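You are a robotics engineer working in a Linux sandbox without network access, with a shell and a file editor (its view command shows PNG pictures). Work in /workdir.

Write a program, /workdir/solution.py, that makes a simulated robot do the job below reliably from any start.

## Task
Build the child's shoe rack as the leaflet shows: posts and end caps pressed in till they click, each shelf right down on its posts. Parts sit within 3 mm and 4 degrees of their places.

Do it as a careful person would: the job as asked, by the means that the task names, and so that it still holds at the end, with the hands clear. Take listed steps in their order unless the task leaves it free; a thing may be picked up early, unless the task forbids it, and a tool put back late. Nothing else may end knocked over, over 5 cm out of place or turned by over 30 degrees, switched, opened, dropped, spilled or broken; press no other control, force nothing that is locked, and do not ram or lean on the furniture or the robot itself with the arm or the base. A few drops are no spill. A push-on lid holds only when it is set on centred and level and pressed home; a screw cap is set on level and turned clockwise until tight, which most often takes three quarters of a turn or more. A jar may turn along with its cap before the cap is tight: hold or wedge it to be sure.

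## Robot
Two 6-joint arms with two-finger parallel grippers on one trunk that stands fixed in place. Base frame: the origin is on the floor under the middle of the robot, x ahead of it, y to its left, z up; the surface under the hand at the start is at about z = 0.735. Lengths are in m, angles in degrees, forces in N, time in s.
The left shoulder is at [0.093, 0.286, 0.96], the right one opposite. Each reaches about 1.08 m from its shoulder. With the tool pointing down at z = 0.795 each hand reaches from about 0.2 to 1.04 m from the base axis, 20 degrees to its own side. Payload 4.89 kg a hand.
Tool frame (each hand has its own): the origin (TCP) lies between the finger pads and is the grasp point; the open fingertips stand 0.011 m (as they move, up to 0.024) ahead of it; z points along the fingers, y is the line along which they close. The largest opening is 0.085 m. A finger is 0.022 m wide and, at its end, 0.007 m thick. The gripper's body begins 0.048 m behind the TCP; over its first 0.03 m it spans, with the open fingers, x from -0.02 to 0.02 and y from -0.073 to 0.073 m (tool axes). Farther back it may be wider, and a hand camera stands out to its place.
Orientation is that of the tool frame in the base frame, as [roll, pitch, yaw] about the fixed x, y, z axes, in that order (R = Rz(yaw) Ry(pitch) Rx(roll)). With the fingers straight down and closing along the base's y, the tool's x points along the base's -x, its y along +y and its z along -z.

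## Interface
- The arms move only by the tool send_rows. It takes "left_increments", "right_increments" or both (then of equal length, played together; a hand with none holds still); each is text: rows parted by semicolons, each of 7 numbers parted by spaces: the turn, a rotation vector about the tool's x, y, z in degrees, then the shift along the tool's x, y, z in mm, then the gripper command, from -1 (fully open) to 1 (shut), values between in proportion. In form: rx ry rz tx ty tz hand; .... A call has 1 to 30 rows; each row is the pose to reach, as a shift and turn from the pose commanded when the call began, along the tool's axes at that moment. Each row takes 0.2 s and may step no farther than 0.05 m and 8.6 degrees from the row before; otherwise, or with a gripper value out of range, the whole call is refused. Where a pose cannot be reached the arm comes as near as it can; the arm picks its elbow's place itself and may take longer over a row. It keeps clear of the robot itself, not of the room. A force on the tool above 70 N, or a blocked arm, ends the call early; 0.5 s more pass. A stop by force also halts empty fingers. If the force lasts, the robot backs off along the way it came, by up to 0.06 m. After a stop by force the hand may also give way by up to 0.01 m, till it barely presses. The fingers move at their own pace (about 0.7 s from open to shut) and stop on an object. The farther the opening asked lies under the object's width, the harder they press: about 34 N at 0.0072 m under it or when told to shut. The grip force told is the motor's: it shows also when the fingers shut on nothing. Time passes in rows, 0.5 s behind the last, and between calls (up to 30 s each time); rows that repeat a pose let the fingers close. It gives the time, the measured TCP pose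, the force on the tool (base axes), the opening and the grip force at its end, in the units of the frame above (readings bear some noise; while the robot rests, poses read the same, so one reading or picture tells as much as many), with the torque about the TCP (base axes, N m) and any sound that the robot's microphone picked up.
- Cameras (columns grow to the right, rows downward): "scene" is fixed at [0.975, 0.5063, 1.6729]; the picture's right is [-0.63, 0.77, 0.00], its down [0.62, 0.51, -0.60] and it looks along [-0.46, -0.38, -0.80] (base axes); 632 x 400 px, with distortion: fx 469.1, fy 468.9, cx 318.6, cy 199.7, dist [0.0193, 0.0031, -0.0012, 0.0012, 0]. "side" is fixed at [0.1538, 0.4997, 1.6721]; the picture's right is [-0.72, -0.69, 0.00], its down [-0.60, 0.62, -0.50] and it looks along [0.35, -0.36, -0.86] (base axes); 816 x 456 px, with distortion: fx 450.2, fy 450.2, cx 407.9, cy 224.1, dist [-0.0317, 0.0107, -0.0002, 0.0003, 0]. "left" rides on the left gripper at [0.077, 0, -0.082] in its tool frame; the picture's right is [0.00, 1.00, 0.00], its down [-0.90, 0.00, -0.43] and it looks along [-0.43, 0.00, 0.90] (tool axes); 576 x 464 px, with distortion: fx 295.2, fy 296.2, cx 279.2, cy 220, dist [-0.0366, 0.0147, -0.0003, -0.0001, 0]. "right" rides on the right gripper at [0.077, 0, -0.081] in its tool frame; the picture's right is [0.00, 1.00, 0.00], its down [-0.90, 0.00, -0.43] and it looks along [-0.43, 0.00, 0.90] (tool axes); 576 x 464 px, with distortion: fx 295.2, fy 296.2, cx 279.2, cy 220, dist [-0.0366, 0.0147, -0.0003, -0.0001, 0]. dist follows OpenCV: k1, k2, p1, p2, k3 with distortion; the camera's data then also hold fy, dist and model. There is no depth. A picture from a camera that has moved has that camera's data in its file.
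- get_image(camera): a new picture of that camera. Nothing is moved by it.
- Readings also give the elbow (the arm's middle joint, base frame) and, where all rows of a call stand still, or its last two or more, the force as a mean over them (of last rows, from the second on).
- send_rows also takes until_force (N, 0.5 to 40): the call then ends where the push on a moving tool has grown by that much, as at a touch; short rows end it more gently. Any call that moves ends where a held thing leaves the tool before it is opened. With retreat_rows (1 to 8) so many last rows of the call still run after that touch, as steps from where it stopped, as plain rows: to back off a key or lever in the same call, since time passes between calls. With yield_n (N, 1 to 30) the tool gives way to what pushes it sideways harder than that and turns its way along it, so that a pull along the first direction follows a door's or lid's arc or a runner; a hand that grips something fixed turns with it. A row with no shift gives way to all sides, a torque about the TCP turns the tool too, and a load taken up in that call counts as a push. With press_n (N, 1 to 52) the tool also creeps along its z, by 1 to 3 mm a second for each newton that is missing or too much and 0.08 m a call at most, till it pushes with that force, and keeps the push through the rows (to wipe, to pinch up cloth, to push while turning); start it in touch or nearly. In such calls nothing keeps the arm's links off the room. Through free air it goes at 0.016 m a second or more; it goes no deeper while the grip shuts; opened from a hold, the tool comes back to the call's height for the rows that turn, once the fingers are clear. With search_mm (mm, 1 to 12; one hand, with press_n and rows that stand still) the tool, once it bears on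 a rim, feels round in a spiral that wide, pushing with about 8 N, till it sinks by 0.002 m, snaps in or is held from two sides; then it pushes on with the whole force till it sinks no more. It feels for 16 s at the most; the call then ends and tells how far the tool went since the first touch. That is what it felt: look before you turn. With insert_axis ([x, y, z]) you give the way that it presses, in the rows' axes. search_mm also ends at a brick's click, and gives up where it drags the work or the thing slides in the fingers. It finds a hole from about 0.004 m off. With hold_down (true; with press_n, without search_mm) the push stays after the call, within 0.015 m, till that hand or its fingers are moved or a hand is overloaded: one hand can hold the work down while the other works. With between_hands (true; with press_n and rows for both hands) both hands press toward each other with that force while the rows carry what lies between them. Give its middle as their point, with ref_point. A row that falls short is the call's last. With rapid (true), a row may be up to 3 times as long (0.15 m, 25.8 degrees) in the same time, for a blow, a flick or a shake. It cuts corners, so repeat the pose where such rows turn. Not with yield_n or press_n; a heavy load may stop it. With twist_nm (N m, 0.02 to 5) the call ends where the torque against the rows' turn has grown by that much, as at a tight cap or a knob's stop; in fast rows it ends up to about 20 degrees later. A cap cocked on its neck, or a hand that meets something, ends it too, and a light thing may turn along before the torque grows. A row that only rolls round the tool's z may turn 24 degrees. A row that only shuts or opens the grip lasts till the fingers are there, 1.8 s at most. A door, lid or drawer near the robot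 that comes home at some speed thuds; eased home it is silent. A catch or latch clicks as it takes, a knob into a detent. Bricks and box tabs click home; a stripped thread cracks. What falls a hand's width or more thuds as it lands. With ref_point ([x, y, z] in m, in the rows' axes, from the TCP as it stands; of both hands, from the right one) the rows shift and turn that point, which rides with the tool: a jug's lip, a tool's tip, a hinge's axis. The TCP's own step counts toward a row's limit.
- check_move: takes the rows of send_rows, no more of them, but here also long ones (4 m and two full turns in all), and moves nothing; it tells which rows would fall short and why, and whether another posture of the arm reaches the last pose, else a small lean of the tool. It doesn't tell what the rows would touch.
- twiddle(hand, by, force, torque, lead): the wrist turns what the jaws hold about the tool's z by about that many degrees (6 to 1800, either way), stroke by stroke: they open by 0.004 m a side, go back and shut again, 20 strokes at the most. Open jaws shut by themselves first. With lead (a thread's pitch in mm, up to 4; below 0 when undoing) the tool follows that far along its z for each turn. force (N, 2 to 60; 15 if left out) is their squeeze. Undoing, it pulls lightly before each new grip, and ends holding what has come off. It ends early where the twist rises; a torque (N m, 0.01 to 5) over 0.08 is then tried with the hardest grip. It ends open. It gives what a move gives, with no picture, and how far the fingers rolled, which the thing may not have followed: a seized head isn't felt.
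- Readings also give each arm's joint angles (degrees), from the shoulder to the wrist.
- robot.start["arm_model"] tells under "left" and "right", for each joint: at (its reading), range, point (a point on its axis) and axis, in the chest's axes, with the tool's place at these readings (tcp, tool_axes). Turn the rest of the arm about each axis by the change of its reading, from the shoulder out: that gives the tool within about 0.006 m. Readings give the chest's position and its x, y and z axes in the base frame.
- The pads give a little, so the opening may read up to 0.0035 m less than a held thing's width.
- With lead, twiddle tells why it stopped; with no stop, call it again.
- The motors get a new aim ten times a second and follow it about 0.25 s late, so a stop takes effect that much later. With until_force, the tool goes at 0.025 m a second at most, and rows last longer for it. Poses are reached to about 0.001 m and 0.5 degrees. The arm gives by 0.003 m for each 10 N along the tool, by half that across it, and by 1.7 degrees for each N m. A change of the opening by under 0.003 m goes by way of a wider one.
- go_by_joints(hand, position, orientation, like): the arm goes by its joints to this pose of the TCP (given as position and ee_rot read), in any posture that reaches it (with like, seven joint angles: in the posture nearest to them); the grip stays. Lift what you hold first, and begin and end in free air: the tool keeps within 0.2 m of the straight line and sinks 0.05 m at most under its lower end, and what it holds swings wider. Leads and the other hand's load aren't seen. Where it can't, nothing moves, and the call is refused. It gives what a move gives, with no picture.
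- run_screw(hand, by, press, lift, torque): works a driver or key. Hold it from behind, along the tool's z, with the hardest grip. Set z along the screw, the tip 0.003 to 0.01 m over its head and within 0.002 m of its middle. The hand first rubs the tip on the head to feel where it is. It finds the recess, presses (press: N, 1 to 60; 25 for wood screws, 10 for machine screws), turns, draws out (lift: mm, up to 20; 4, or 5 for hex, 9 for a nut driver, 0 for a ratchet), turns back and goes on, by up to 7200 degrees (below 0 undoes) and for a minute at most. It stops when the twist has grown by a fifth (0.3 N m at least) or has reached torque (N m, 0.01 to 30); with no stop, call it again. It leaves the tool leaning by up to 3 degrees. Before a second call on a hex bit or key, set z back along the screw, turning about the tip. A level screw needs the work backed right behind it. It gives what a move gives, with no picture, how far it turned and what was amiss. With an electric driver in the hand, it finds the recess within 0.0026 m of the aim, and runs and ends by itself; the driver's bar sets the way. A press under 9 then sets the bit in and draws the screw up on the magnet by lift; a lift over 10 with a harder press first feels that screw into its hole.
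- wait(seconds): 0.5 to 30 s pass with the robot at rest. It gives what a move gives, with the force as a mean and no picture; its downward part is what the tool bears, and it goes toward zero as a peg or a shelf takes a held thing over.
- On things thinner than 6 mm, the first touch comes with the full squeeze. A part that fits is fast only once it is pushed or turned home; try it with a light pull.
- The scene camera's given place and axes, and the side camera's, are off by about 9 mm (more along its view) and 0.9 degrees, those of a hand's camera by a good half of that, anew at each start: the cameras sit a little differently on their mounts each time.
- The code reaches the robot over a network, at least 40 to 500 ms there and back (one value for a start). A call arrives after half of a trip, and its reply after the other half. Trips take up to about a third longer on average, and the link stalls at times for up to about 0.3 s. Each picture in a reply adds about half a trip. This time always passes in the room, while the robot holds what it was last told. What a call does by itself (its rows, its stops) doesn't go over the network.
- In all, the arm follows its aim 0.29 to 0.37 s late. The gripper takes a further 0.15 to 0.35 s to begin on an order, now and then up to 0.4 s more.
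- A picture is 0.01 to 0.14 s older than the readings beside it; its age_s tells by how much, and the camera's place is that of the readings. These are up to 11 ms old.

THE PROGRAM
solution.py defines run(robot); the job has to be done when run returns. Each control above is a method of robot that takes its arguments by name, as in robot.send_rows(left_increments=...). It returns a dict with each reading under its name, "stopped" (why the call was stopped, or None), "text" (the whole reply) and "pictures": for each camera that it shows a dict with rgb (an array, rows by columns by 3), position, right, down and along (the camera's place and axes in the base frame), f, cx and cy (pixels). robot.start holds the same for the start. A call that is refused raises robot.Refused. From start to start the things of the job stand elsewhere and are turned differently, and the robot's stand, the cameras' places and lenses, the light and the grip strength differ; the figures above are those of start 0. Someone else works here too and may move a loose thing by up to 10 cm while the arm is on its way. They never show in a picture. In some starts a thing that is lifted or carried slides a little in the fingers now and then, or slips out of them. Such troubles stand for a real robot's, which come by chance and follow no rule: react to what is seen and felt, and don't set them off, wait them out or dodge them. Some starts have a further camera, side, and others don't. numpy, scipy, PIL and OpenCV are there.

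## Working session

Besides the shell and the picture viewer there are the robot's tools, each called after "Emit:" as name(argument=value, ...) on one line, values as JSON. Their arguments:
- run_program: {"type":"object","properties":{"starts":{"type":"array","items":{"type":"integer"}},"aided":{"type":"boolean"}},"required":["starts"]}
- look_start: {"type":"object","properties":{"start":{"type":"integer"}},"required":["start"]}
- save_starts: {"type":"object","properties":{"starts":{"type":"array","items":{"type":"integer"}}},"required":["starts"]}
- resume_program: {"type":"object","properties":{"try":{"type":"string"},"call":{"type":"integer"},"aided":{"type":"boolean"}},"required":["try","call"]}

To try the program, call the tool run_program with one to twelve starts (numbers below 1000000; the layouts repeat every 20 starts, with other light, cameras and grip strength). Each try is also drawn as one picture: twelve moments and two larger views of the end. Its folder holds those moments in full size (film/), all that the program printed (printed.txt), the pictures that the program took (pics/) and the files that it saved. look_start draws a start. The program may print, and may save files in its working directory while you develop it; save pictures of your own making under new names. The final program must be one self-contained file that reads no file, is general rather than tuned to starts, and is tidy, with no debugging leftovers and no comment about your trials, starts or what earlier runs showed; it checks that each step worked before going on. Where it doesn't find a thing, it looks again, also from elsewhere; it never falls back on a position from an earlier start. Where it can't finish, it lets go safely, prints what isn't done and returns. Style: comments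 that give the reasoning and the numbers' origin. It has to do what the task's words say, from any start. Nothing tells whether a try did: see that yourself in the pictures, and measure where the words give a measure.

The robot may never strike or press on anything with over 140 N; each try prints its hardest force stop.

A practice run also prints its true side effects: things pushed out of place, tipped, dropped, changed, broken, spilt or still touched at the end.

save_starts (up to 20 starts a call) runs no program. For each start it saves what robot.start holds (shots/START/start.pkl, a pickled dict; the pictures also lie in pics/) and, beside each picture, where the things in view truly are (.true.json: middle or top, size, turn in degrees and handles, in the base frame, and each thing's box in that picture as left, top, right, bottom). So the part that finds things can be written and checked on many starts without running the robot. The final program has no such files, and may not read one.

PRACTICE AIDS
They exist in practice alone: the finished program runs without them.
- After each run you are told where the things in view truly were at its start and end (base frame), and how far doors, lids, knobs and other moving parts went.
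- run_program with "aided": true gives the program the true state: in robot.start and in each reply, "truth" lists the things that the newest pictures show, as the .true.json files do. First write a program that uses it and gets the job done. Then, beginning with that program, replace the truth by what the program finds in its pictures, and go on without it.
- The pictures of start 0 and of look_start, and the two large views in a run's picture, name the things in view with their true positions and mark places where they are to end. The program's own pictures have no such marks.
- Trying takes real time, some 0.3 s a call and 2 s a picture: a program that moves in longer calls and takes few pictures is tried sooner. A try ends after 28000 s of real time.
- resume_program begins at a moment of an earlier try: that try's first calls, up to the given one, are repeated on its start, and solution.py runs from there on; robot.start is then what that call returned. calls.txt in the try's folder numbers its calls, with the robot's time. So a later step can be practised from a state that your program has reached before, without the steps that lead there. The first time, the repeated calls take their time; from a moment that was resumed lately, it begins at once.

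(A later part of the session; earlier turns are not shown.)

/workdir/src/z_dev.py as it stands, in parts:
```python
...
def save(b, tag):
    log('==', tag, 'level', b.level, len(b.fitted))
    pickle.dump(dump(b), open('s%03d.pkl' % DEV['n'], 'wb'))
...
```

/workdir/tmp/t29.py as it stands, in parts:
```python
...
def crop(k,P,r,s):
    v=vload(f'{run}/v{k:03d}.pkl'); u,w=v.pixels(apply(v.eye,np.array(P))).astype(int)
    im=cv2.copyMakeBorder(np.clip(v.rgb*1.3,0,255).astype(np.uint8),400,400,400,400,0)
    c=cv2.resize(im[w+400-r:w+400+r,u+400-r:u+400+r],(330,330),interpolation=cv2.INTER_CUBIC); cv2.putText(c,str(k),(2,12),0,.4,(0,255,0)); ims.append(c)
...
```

```bash
cd /workdir && cmp solution.py tmp/sol_048.py && echo same; ls runs/050_start215 runs/050_start215/film; for k in $(seq 212 223); do echo $k $(cat runs/050_start$k/printed.txt | tr '\n' ' '); done
python3 - <<'EOF'
from PIL import Image, ImageDraw
import glob
tiles=[]
for k in range(212,224):
    f=sorted(glob.glob(f'runs/050_start{k}/film/*.png'))
    im=Image.open(f'runs/050_start{k}/film.png').convert('RGB').crop((960,400,1280,600)).resize((480,300),Image.LANCZOS)
    ImageDraw.Draw(im).text((440,4),str(k),fill='yellow'); tiles.append(im)
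m=Image.new('RGB',(480*3,300*4))
for i,t in enumerate(tiles): m.paste(t,(480*(i%3),300*(i//3)))
m.save('tmp/ends_050.png')
EOF
```

```text
same
runs/050_start215:
calls.txt
film
film.png
pics
printed.txt
solution.py

runs/050_start215/film:
00_0s.png
01_22s.png
02_62s.png
03_85s.png
04_112s.png
05_143s.png
06_204s.png
07_256s.png
08_318s.png
09_410s.png
10_567s.png
11_654s.png
212 The shoe rack is built.
213 The shoe rack is built.
214 The shoe rack is built.
215 Trouble: the cap has left the fingers. Trouble: the cap has left the fingers. The shoe rack is built.
216 The shoe rack is built.
217 The shoe rack is built.
218 The shoe rack is built.
219 The shoe rack is built.
220 The shoe rack is built.
221 The shoe rack is built.
222 The shoe rack is built.
223 The shoe rack is built.
```

View /workdir/runs/050_start215/film.png

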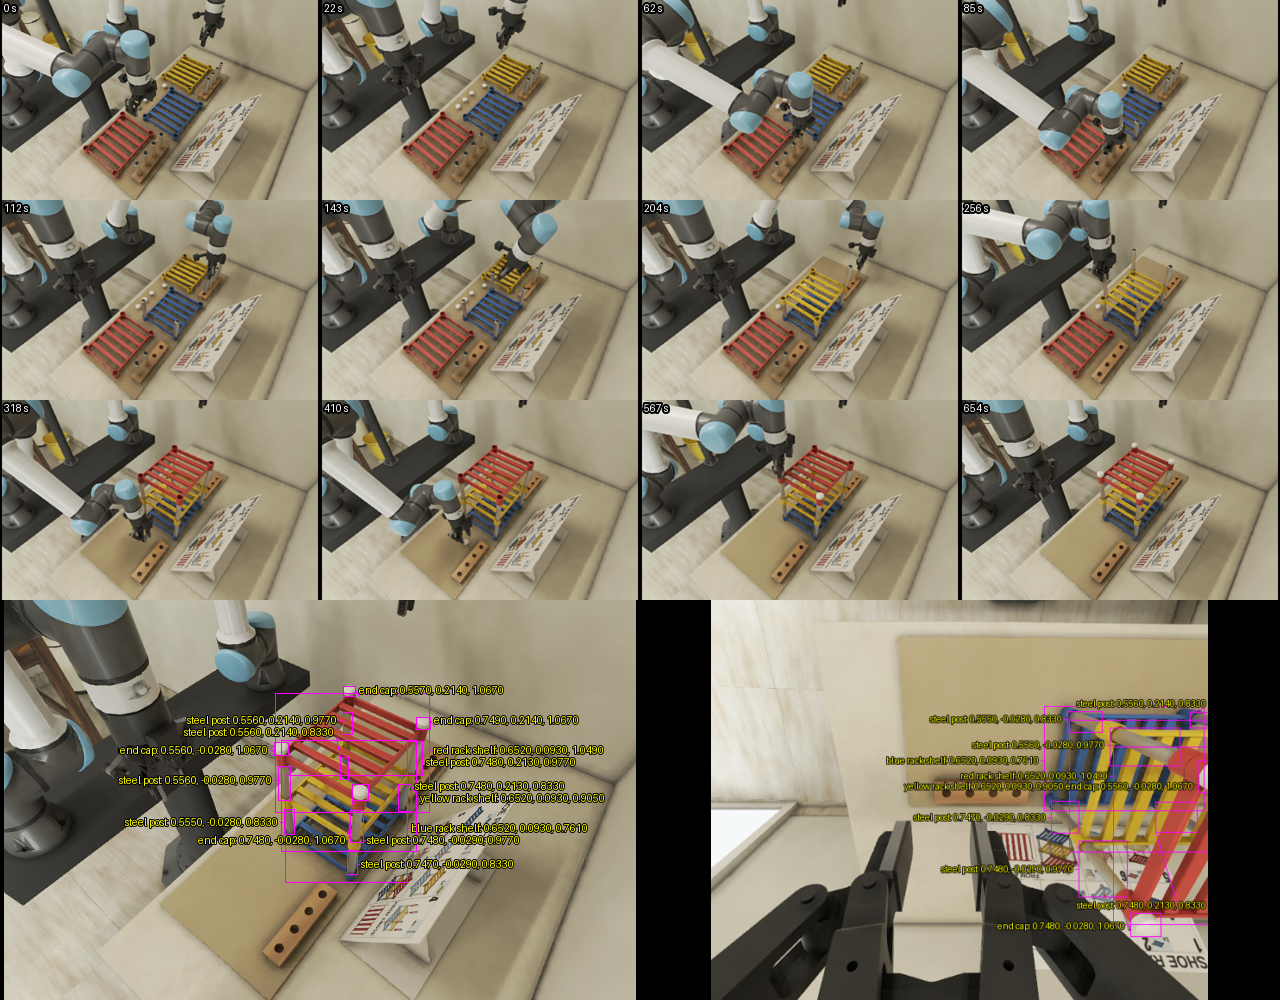

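View /workdir/tmp/ends_050.png

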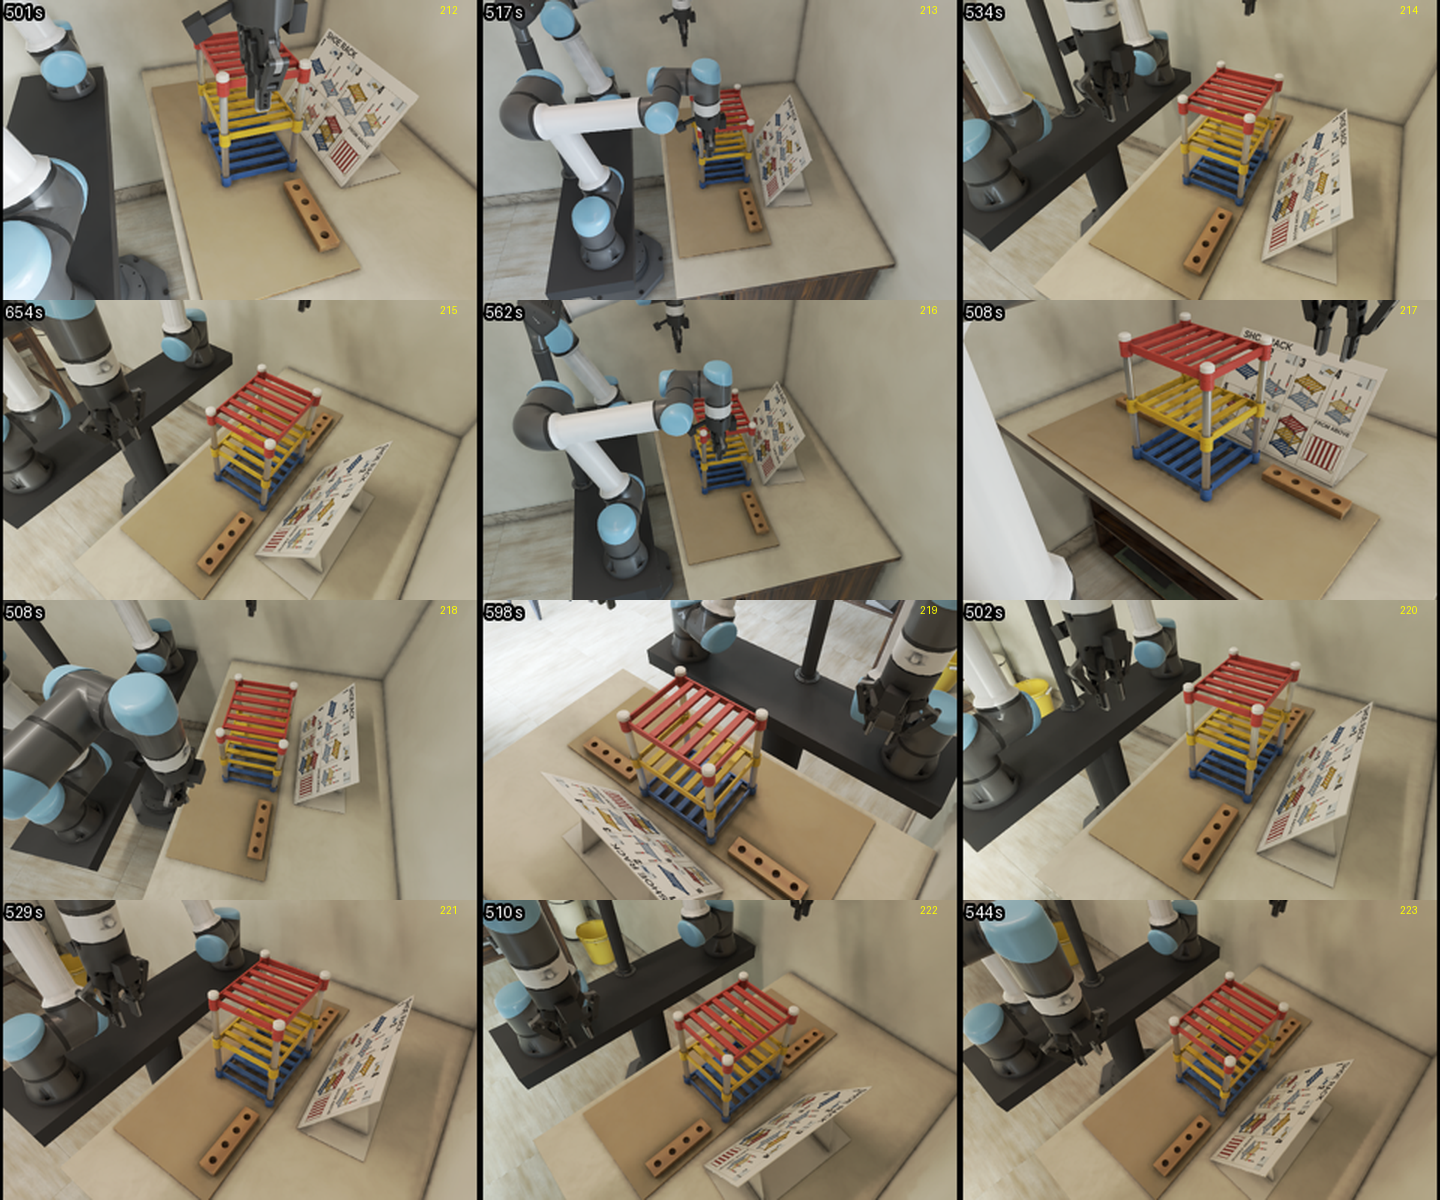

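```bash
cd /workdir && cmp solution.py runs/050_start223/solution.py && echo "identical to the tested file"; wc -l solution.py; grep -nE "^(import|from) " solution.py; echo "-- file access / aids / leftovers:"; grep -nE "open\(|pickle|truth|\.load\(|imread|imwrite|\.save|sleep|TODO|debug|start [0-9]|run [0-9]|trial" solution.py; echo "-- prints:"; grep -n "print(" solution.py; echo "-- 215 slips:"; grep -niE "left the tool|thud" runs/050_start215/calls.txt | cut -c1-220; head -3 runs/050_start215/calls.txt | cut -c1-200
```

```text
identical to the tested file
1881 solution.py
14:import copy
15:import itertools
17:import cv2
18:import numpy as np
19:from numpy.linalg import inv, norm
20:from scipy.ndimage import map_coordinates
21:from scipy.spatial import ConvexHull, cKDTree
22:from scipy.spatial.distance import cdist
23:from scipy.spatial.transform import Rotation
-- file access / aids / leftovers:
-- prints:
1840:            print(f'Trouble: {trouble}.')
1881:    print('Not fitted: ' + ', '.join(builder.to_do()) if builder.to_do() else 'The shoe rack is built.')
-- 215 slips:
1 1.1 s send_rows
2 2.4 s send_rows
3 3.9 s send_rows
```

Emit:
run_program(starts=[224,225,226,227,228,229,230,231])

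```text
start 224: the program ran to its end; ended at 495 s after 316 calls; force stops 0; side effects: none; picture: runs/051_start224/film.png
truly, at the start (base frame, m): blue rack shelf middle [0.594, 0.053, 0.761], turned 87.0 degrees; yellow rack shelf middle [0.497, 0.345, 0.761], turned -90.0 degrees; red rack shelf middle [0.497, -0.261, 0.761], turned -90.0 degrees; steel post middle [0.675, 0.405, 0.817], turned -90.0 degrees; steel post middle [0.675, 0.353, 0.817], turned -90.0 degrees; steel post middle [0.675, 0.301, 0.817], turned -90.0 degrees; steel post middle [0.675, 0.249, 0.817], turned -90.0 degrees; steel post middle [0.675, -0.165, 0.817], turned -90.0 degrees; steel post middle [0.675, -0.217, 0.817], turned -90.0 degrees; steel post middle [0.675, -0.269, 0.817], turned -90.0 degrees; steel post middle [0.675, -0.321, 0.817], turned -90.0 degrees; end cap middle [0.416, 0.164, 0.758], turned 168.0 degrees; end cap middle [0.427, 0.072, 0.758], turned -90.0 degrees; end cap middle [0.427, 0.012, 0.758], turned -90.0 degrees; end cap middle [0.427, -0.048, 0.758], turned -90.0 degrees; post block middle [0.675, 0.327, 0.754], turned -90.0 degrees
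truly, at the end (base frame, m): blue rack shelf middle [0.593, 0.054, 0.761], turned 87.0 degrees; yellow rack shelf middle [0.593, 0.054, 0.905], turned -93.0 degrees; red rack shelf middle [0.594, 0.054, 1.049], turned -93.0 degrees; steel post middle [0.504, 0.179, 0.977], turned -90.0 degrees; steel post middle [0.695, 0.17, 0.977], turned -90.0 degrees; steel post middle [0.503, 0.179, 0.833], turned -90.0 degrees; steel post middle [0.695, 0.17, 0.833], turned -90.0 degrees; steel post middle [0.683, -0.072, 0.833], turned -90.0 degrees; steel post middle [0.491, -0.062, 0.833], turned -90.0 degrees; steel post middle [0.683, -0.072, 0.977], turned -90.0 degrees; steel post middle [0.491, -0.062, 0.977], turned -90.0 degrees; end cap middle [0.696, 0.169, 1.067], turned 166.0 degrees; end cap middle [0.504, 0.179, 1.067], turned -89.0 degrees; end cap middle [0.492, -0.062, 1.067], turned -90.0 degrees; end cap middle [0.683, -0.072, 1.067], turned -90.0 degrees
The shoe rack is built.

start 225: the program ran to its end; ended at 532 s after 328 calls; force stops 0; side effects: none; picture: runs/051_start225/film.png
truly, at the start (base frame, m): blue rack shelf middle [0.652, -0.008, 0.761], turned -90.0 degrees; yellow rack shelf middle [0.547, 0.295, 0.761], turned -90.0 degrees; red rack shelf middle [0.547, -0.311, 0.761], turned -90.0 degrees; steel post middle [0.725, 0.355, 0.817], turned -90.0 degrees; steel post middle [0.725, 0.303, 0.817], turned -90.0 degrees; steel post middle [0.725, 0.251, 0.817], turned -90.0 degrees; steel post middle [0.725, 0.199, 0.817], turned -90.0 degrees; steel post middle [0.725, -0.215, 0.817], turned -90.0 degrees; steel post middle [0.725, -0.267, 0.817], turned -90.0 degrees; steel post middle [0.725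, -0.319, 0.817], turned -90.0 degrees; steel post middle [0.725, -0.371, 0.817], turned -90.0 degrees; end cap middle [0.477, 0.082, 0.758], turned -90.0 degrees; end cap middle [0.477, 0.022, 0.758], turned -90.0 degrees; end cap middle [0.485, -0.03, 0.758], turned 151.0 degrees; end cap middle [0.477, -0.098, 0.758], turned -90.0 degrees; post block middle [0.725, -0.293, 0.754], turned -90.0 degrees
truly, at the end (base frame, m): blue rack shelf middle [0.652, -0.008, 0.761], turned -90.0 degrees; yellow rack shelf middle [0.652, -0.008, 0.905], turned -90.0 degrees; red rack shelf middle [0.653, -0.008, 1.049], turned -90.0 degrees; steel post middle [0.557, 0.114, 0.977], turned -90.0 degrees; steel post middle [0.749, 0.112, 0.977], turned -90.0 degrees; steel post middle [0.556, 0.114, 0.833], turned -90.0 degrees; steel post middle [0.748, 0.112, 0.833], turned -90.0 degrees; steel post middle [0.747, -0.13, 0.833], turned -90.0 degrees; steel post middle [0.555, -0.128, 0.833], turned -90.0 degrees; steel post middle [0.747, -0.13, 0.977], turned -90.0 degrees; steel post middle [0.555, -0.128, 0.977], turned -90.0 degrees; end cap middle [0.75, 0.112, 1.067], turned -93.0 degrees; end cap middle [0.558, 0.114, 1.067], turned -87.0 degrees; end cap middle [0.556, -0.128, 1.067], turned 152.0 degrees; end cap middle [0.748, -0.13, 1.067], turned -87.0 degrees
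The shoe rack is built.

start 226: the program ran to its end; ended at 545 s after 332 calls; force stops 0; side effects: none; picture: runs/051_start226/film.png
truly, at the start (base frame, m): blue rack shelf middle [0.552, 0.087, 0.761], turned -91.0 degrees; yellow rack shelf middle [0.453, 0.392, 0.761], turned -91.0 degrees; red rack shelf middle [0.441, -0.213, 0.761], turned -91.0 degrees; steel post middle [0.632, 0.449, 0.817], turned -91.0 degrees; steel post middle [0.631, 0.397, 0.817], turned -91.0 degrees; steel post middle [0.63, 0.345, 0.817], turned -91.0 degrees; steel post middle [0.629, 0.293, 0.817], turned -91.0 degrees; steel post middle [0.621, -0.121, 0.817], turned -91.0 degrees; steel post middle [0.62, -0.173, 0.817], turned -91.0 degrees; steel post middle [0.619, -0.225, 0.817], turned -91.0 degrees; steel post middle [0.618, -0.277, 0.817], turned -91.0 degrees; end cap middle [0.383, 0.227, 0.758], turned -24.0 degrees; end cap middle [0.378, 0.121, 0.758], turned -91.0 degrees; end cap middle [0.376, 0.061, 0.758], turned -91.0 degrees; end cap middle [0.375, 0.001, 0.758], turned -91.0 degrees; post block middle [0.631, 0.371, 0.754], turned -91.0 degrees
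truly, at the end (base frame, m): blue rack shelf middle [0.552, 0.086, 0.761], turned -91.0 degrees; yellow rack shelf middle [0.553, 0.086, 0.905], turned -91.0 degrees; red rack shelf middle [0.554, 0.086, 1.049], turned -91.0 degrees; steel post middle [0.46, 0.209, 0.977], turned -91.0 degrees; steel post middle [0.652, 0.205, 0.977], turned -92.0 degrees; steel post middle [0.459, 0.209, 0.833], turned -91.0 degrees; steel post middle [0.651, 0.205, 0.833], turned -91.0 degrees; steel post middle [0.646, -0.037, 0.833], turned -91.0 degrees; steel post middle [0.454, -0.033, 0.833], turned -91.0 degrees; steel post middle [0.646, -0.037, 0.977], turned -91.0 degrees; steel post middle [0.454, -0.033, 0.977], turned -91.0 degrees; end cap middle [0.653, 0.204, 1.067], turned -26.0 degrees; end cap middle [0.461, 0.209, 1.067], turned -91.0 degrees; end cap middle [0.455, -0.033, 1.067], turned -89.0 degrees; end cap middle [0.647, -0.038, 1.067], turned -88.0 degrees
The shoe rack is built.

start 227: the program ran to its end; ended at 537 s after 339 calls; force stops 0; side effects: none; picture: runs/051_start227/film.png
truly, at the start (base frame, m): blue rack shelf middle [0.602, 0.042, 0.761], turned -90.0 degrees; yellow rack shelf middle [0.497, 0.345, 0.761], turned -90.0 degrees; red rack shelf middle [0.497, -0.261, 0.761], turned -90.0 degrees; steel post middle [0.675, 0.405, 0.817], turned -90.0 degrees; steel post middle [0.675, 0.353, 0.817], turned -90.0 degrees; steel post middle [0.675, 0.301, 0.817], turned -90.0 degrees; steel post middle [0.675, 0.249, 0.817], turned -90.0 degrees; steel post middle [0.675, -0.165, 0.817], turned -90.0 degrees; steel post middle [0.675, -0.217, 0.817], turned -90.0 degrees; steel post middle [0.675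, -0.269, 0.817], turned -90.0 degrees; steel post middle [0.675, -0.321, 0.817], turned -90.0 degrees; end cap middle [0.411, 0.147, 0.758], turned 6.0 degrees; end cap middle [0.427, 0.072, 0.758], turned -90.0 degrees; end cap middle [0.427, 0.012, 0.758], turned -90.0 degrees; end cap middle [0.416, -0.085, 0.758], turned 81.0 degrees; post block middle [0.675, -0.243, 0.754], turned -90.0 degrees
truly, at the end (base frame, m): blue rack shelf middle [0.602, 0.042, 0.761], turned -90.0 degrees; yellow rack shelf middle [0.602, 0.041, 0.905], turned -90.0 degrees; red rack shelf middle [0.602, 0.041, 1.049], turned -90.0 degrees; steel post middle [0.506, 0.162, 0.977], turned -77.0 degrees; steel post middle [0.698, 0.163, 0.977], turned -90.0 degrees; steel post middle [0.505, 0.162, 0.833], turned -90.0 degrees; steel post middle [0.697, 0.163, 0.833], turned -90.0 degrees; steel post middle [0.698, -0.079, 0.833], turned -90.0 degrees; steel post middle [0.506, -0.08, 0.833], turned -90.0 degrees; steel post middle [0.698, -0.079, 0.977], turned -90.0 degrees; steel post middle [0.506, -0.08, 0.977], turned -90.0 degrees; end cap middle [0.698, 0.163, 1.067], turned 8.0 degrees; end cap middle [0.506, 0.162, 1.067], turned -86.0 degrees; end cap middle [0.507, -0.08, 1.067], turned -88.0 degrees; end cap middle [0.699, -0.079, 1.067], turned 83.0 degrees
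Trouble: the post has left the fingers.
The shoe rack is built.

start 228: the program ran to its end; ended at 585 s after 367 calls; force stops 0; side effects: none; picture: runs/051_start228/film.png
truly, at the start (base frame, m): blue rack shelf middle [0.501, 0.036, 0.761], turned -90.0 degrees; yellow rack shelf middle [0.396, 0.339, 0.761], turned -90.0 degrees; red rack shelf middle [0.396, -0.267, 0.761], turned -90.0 degrees; steel post middle [0.573, 0.399, 0.817], turned -90.0 degrees; steel post middle [0.574, 0.347, 0.817], turned -90.0 degrees; steel post middle [0.574, 0.295, 0.817], turned -90.0 degrees; steel post middle [0.574, 0.243, 0.817], turned -90.0 degrees; steel post middle [0.574, -0.171, 0.817], turned -90.0 degrees; steel post middle [0.574, -0.223, 0.817], turned -90.0 degrees; steel post middle [0.574, -0.275, 0.817], turned -90.0 degrees; steel post middle [0.574, -0.327, 0.817], turned -90.0 degrees; end cap middle [0.326, 0.126, 0.758], turned -90.0 degrees; end cap middle [0.326, 0.066, 0.758], turned -90.0 degrees; end cap middle [0.326, 0.006, 0.758], turned -90.0 degrees; end cap middle [0.302, -0.078, 0.758], turned 73.0 degrees; post block middle [0.574, 0.321, 0.754], turned -90.0 degrees
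truly, at the end (base frame, m): blue rack shelf middle [0.502, 0.036, 0.761], turned -90.0 degrees; yellow rack shelf middle [0.503, 0.036, 0.905], turned -90.0 degrees; red rack shelf middle [0.503, 0.036, 1.049], turned -90.0 degrees; steel post middle [0.407, 0.157, 0.977], turned -90.0 degrees; steel post middle [0.599, 0.156, 0.977], turned -90.0 degrees; steel post middle [0.407, 0.157, 0.833], turned -90.0 degrees; steel post middle [0.599, 0.156, 0.833], turned -90.0 degrees; steel post middle [0.598, -0.086, 0.833], turned -90.0 degrees; steel post middle [0.406, -0.085, 0.833], turned -90.0 degrees; steel post middle [0.598, -0.086, 0.977], turned -90.0 degrees; steel post middle [0.406, -0.085, 0.977], turned -90.0 degrees; end cap middle [0.6, 0.156, 1.067], turned -92.0 degrees; end cap middle [0.408, 0.157, 1.067], turned -84.0 degrees; end cap middle [0.407, -0.085, 1.067], turned -86.0 degrees; end cap middle [0.599, -0.086, 1.067], turned 79.0 degrees
Trouble: the cap has left the fingers.
The shoe rack is built.

start 229: the program ran to its end; ended at 559 s after 362 calls; force stops 0; side effects: none; picture: runs/051_start229/film.png
truly, at the start (base frame, m): blue rack shelf middle [0.502, -0.008, 0.761], turned -90.0 degrees; yellow rack shelf middle [0.397, 0.295, 0.761], turned -90.0 degrees; red rack shelf middle [0.397, -0.311, 0.761], turned -90.0 degrees; steel post middle [0.575, 0.355, 0.817], turned -90.0 degrees; steel post middle [0.575, 0.303, 0.817], turned -90.0 degrees; steel post middle [0.575, 0.251, 0.817], turned -90.0 degrees; steel post middle [0.575, 0.199, 0.817], turned -90.0 degrees; steel post middle [0.575, -0.215, 0.817], turned -90.0 degrees; steel post middle [0.575, -0.267, 0.817], turned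 -90.0 degrees; steel post middle [0.575, -0.319, 0.817], turned -90.0 degrees; steel post middle [0.575, -0.371, 0.817], turned -90.0 degrees; end cap middle [0.338, 0.125, 0.758], turned 11.0 degrees; end cap middle [0.338, 0.012, 0.758], turned 64.0 degrees; end cap middle [0.327, -0.038, 0.758], turned -90.0 degrees; end cap middle [0.359, -0.14, 0.758], turned 178.0 degrees; post block middle [0.575, 0.277, 0.754], turned -90.0 degrees
truly, at the end (base frame, m): blue rack shelf middle [0.5, -0.007, 0.761], turned -90.0 degrees; yellow rack shelf middle [0.501, -0.006, 0.905], turned -90.0 degrees; red rack shelf middle [0.501, -0.006, 1.049], turned -90.0 degrees; steel post middle [0.405, 0.115, 0.977], turned -90.0 degrees; steel post middle [0.597, 0.114, 0.977], turned -90.0 degrees; steel post middle [0.404, 0.114, 0.833], turned -90.0 degrees; steel post middle [0.596, 0.114, 0.833], turned -90.0 degrees; steel post middle [0.596, -0.128, 0.833], turned -90.0 degrees; steel post middle [0.404, -0.128, 0.833], turned -90.0 degrees; steel post middle [0.597, -0.128, 0.977], turned -90.0 degrees; steel post middle [0.405, -0.127, 0.977], turned -79.0 degrees; end cap middle [0.597, 0.115, 1.067], turned 10.0 degrees; end cap middle [0.405, 0.115, 1.067], turned 63.0 degrees; end cap middle [0.405, -0.127, 1.067], turned -92.0 degrees; end cap middle [0.597, -0.127, 1.067], turned 177.0 degrees
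Trouble: the yellow has left the fingers.
The shoe rack is built.

start 230: the program ran to its end; ended at 518 s after 349 calls; force stops 0; side effects: none; picture: runs/051_start230/film.png
truly, at the start (base frame, m): blue rack shelf middle [0.452, -0.004, 0.761], turned -90.0 degrees; yellow rack shelf middle [0.346, 0.299, 0.761], turned -90.0 degrees; red rack shelf middle [0.347, -0.307, 0.761], turned -90.0 degrees; steel post middle [0.524, 0.36, 0.817], turned -90.0 degrees; steel post middle [0.524, 0.308, 0.817], turned -90.0 degrees; steel post middle [0.524, 0.256, 0.817], turned -90.0 degrees; steel post middle [0.524, 0.204, 0.817], turned -90.0 degrees; steel post middle [0.525, -0.21, 0.817], turned -90.0 degrees; steel post middle [0.525, -0.262, 0.817], turned -90.0 degrees; steel post middle [0.525, -0.314, 0.817], turned -90.0 degrees; steel post middle [0.525, -0.366, 0.817], turned -90.0 degrees; end cap middle [0.253, 0.116, 0.758], turned -169.0 degrees; end cap middle [0.255, 0.032, 0.758], turned 33.0 degrees; end cap middle [0.277, -0.034, 0.758], turned -90.0 degrees; end cap middle [0.253, -0.13, 0.758], turned -77.0 degrees; post block middle [0.524, 0.282, 0.754], turned -90.0 degrees
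truly, at the end (base frame, m): blue rack shelf middle [0.451, -0.004, 0.761], turned -90.0 degrees; yellow rack shelf middle [0.451, -0.004, 0.905], turned -90.0 degrees; red rack shelf middle [0.452, -0.004, 1.049], turned -90.0 degrees; steel post middle [0.354, 0.116, 0.977], turned -90.0 degrees; steel post middle [0.546, 0.118, 0.977], turned -90.0 degrees; steel post middle [0.354, 0.116, 0.833], turned -90.0 degrees; steel post middle [0.546, 0.118, 0.833], turned -90.0 degrees; steel post middle [0.548, -0.124, 0.833], turned -90.0 degrees; steel post middle [0.356, -0.126, 0.833], turned -90.0 degrees; steel post middle [0.548, -0.124, 0.977], turned -90.0 degrees; steel post middle [0.356, -0.125, 0.977], turned -90.0 degrees; end cap middle [0.547, 0.118, 1.067], turned -168.0 degrees; end cap middle [0.355, 0.116, 1.067], turned 30.0 degrees; end cap middle [0.357, -0.126, 1.067], turned -86.0 degrees; end cap middle [0.549, -0.124, 1.067], turned -82.0 degrees
Trouble: the red has left the fingers.
The shoe rack is built.

start 231: the program ran to its end; ended at 637 s after 335 calls; force stops 0; side effects: none; picture: runs/051_start231/film.png
truly, at the start (base frame, m): blue rack shelf middle [0.452, 0.042, 0.761], turned -90.0 degrees; yellow rack shelf middle [0.341, 0.389, 0.761], turned 101.0 degrees; red rack shelf middle [0.347, -0.261, 0.761], turned -90.0 degrees; steel post middle [0.525, 0.405, 0.817], turned -90.0 degrees; steel post middle [0.525, 0.353, 0.817], turned -90.0 degrees; steel post middle [0.525, 0.301, 0.817], turned -90.0 degrees; steel post middle [0.525, 0.249, 0.817], turned -90.0 degrees; steel post middle [0.525, -0.165, 0.817], turned -90.0 degrees; steel post middle [0.525, -0.217, 0.817], turned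 -90.0 degrees; steel post middle [0.525, -0.269, 0.817], turned -90.0 degrees; steel post middle [0.525, -0.321, 0.817], turned -90.0 degrees; end cap middle [0.309, 0.173, 0.758], turned -22.0 degrees; end cap middle [0.277, 0.072, 0.758], turned -90.0 degrees; end cap middle [0.277, 0.012, 0.758], turned -90.0 degrees; end cap middle [0.297, -0.082, 0.758], turned -78.0 degrees; post block middle [0.525, -0.243, 0.754], turned -90.0 degrees
truly, at the end (base frame, m): blue rack shelf middle [0.452, 0.042, 0.761], turned -90.0 degrees; yellow rack shelf middle [0.452, 0.041, 0.905], turned 90.0 degrees; red rack shelf middle [0.453, 0.041, 1.049], turned -90.0 degrees; steel post middle [0.356, 0.162, 0.977], turned -90.0 degrees; steel post middle [0.548, 0.163, 0.977], turned -90.0 degrees; steel post middle [0.355, 0.162, 0.833], turned -90.0 degrees; steel post middle [0.547, 0.163, 0.833], turned -90.0 degrees; steel post middle [0.548, -0.079, 0.833], turned -90.0 degrees; steel post middle [0.356, -0.08, 0.833], turned -90.0 degrees; steel post middle [0.549, -0.079, 0.977], turned -90.0 degrees; steel post middle [0.357, -0.08, 0.977], turned -90.0 degrees; end cap middle [0.548, 0.163, 1.067], turned -23.0 degrees; end cap middle [0.356, 0.162, 1.067], turned -88.0 degrees; end cap middle [0.357, -0.08, 1.067], turned -86.0 degrees; end cap middle [0.549, -0.079, 1.067], turned -80.0 degrees
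The shoe rack is built.
```

```bash
cd /workdir && cmp solution.py runs/051_start231/solution.py && cmp solution.py runs/050_start212/solution.py && cmp solution.py runs/049_start203/solution.py && echo "identical to the tested file"
python3 - <<'EOF'
from PIL import Image, ImageDraw
tiles=[]
for k in range(224,232):
    im=Image.open(f'runs/051_start{k}/film.png').convert('RGB').crop((960,400,1280,600)).resize((480,300),Image.LANCZOS)
    ImageDraw.Draw(im).text((440,4),str(k),fill='yellow'); tiles.append(im)
m=Image.new('RGB',(480*3,300*3))
for i,t in enumerate(tiles): m.paste(t,(480*(i%3),300*(i//3)))
m.save('tmp/ends_051.png')
EOF
```

```text
identical to the tested file
```

View /workdir/tmp/ends_051.png

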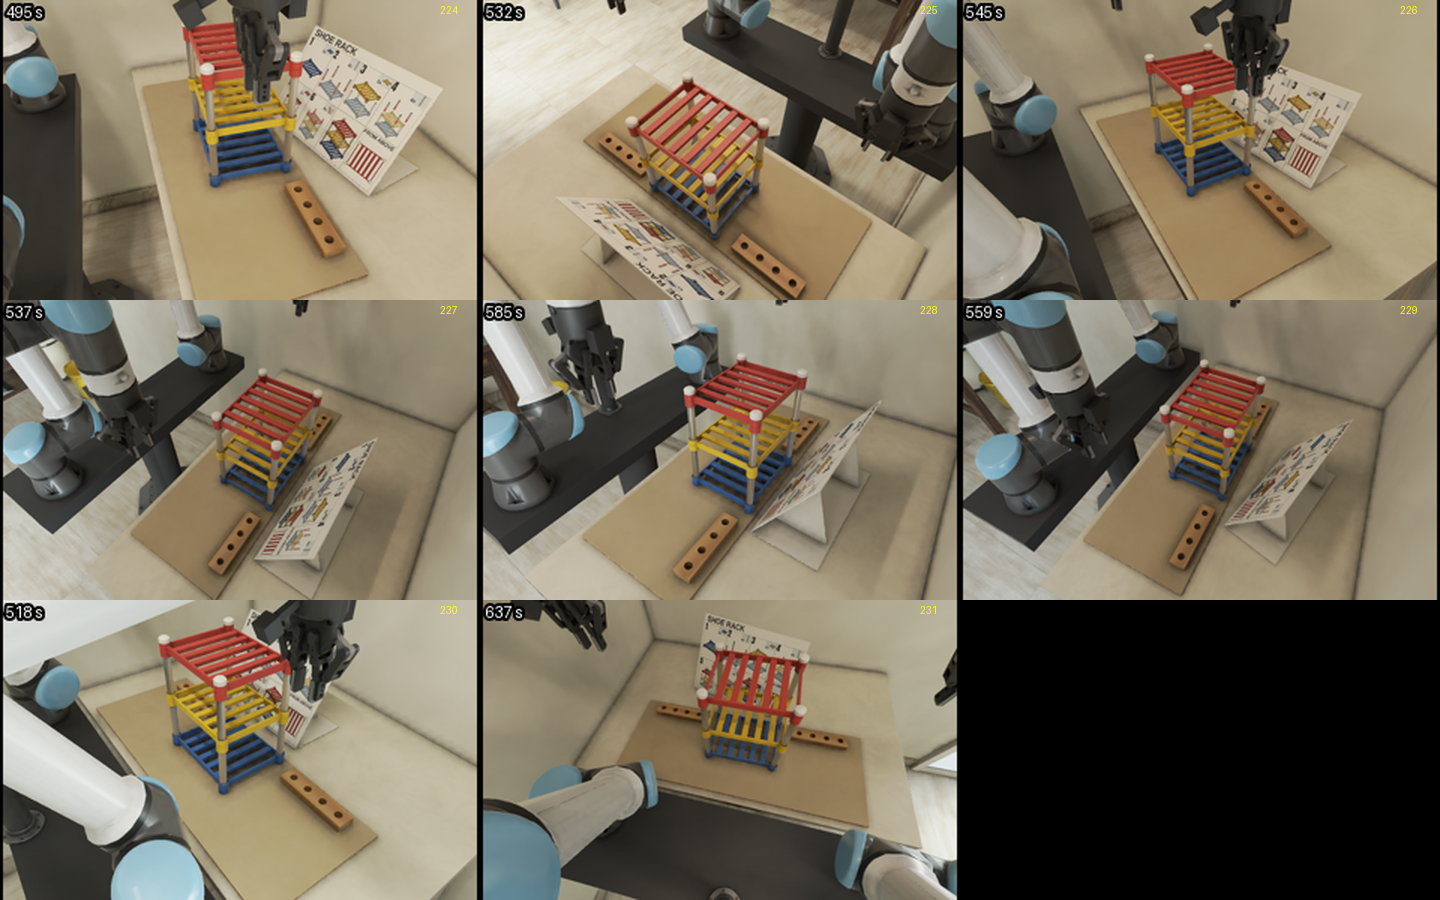

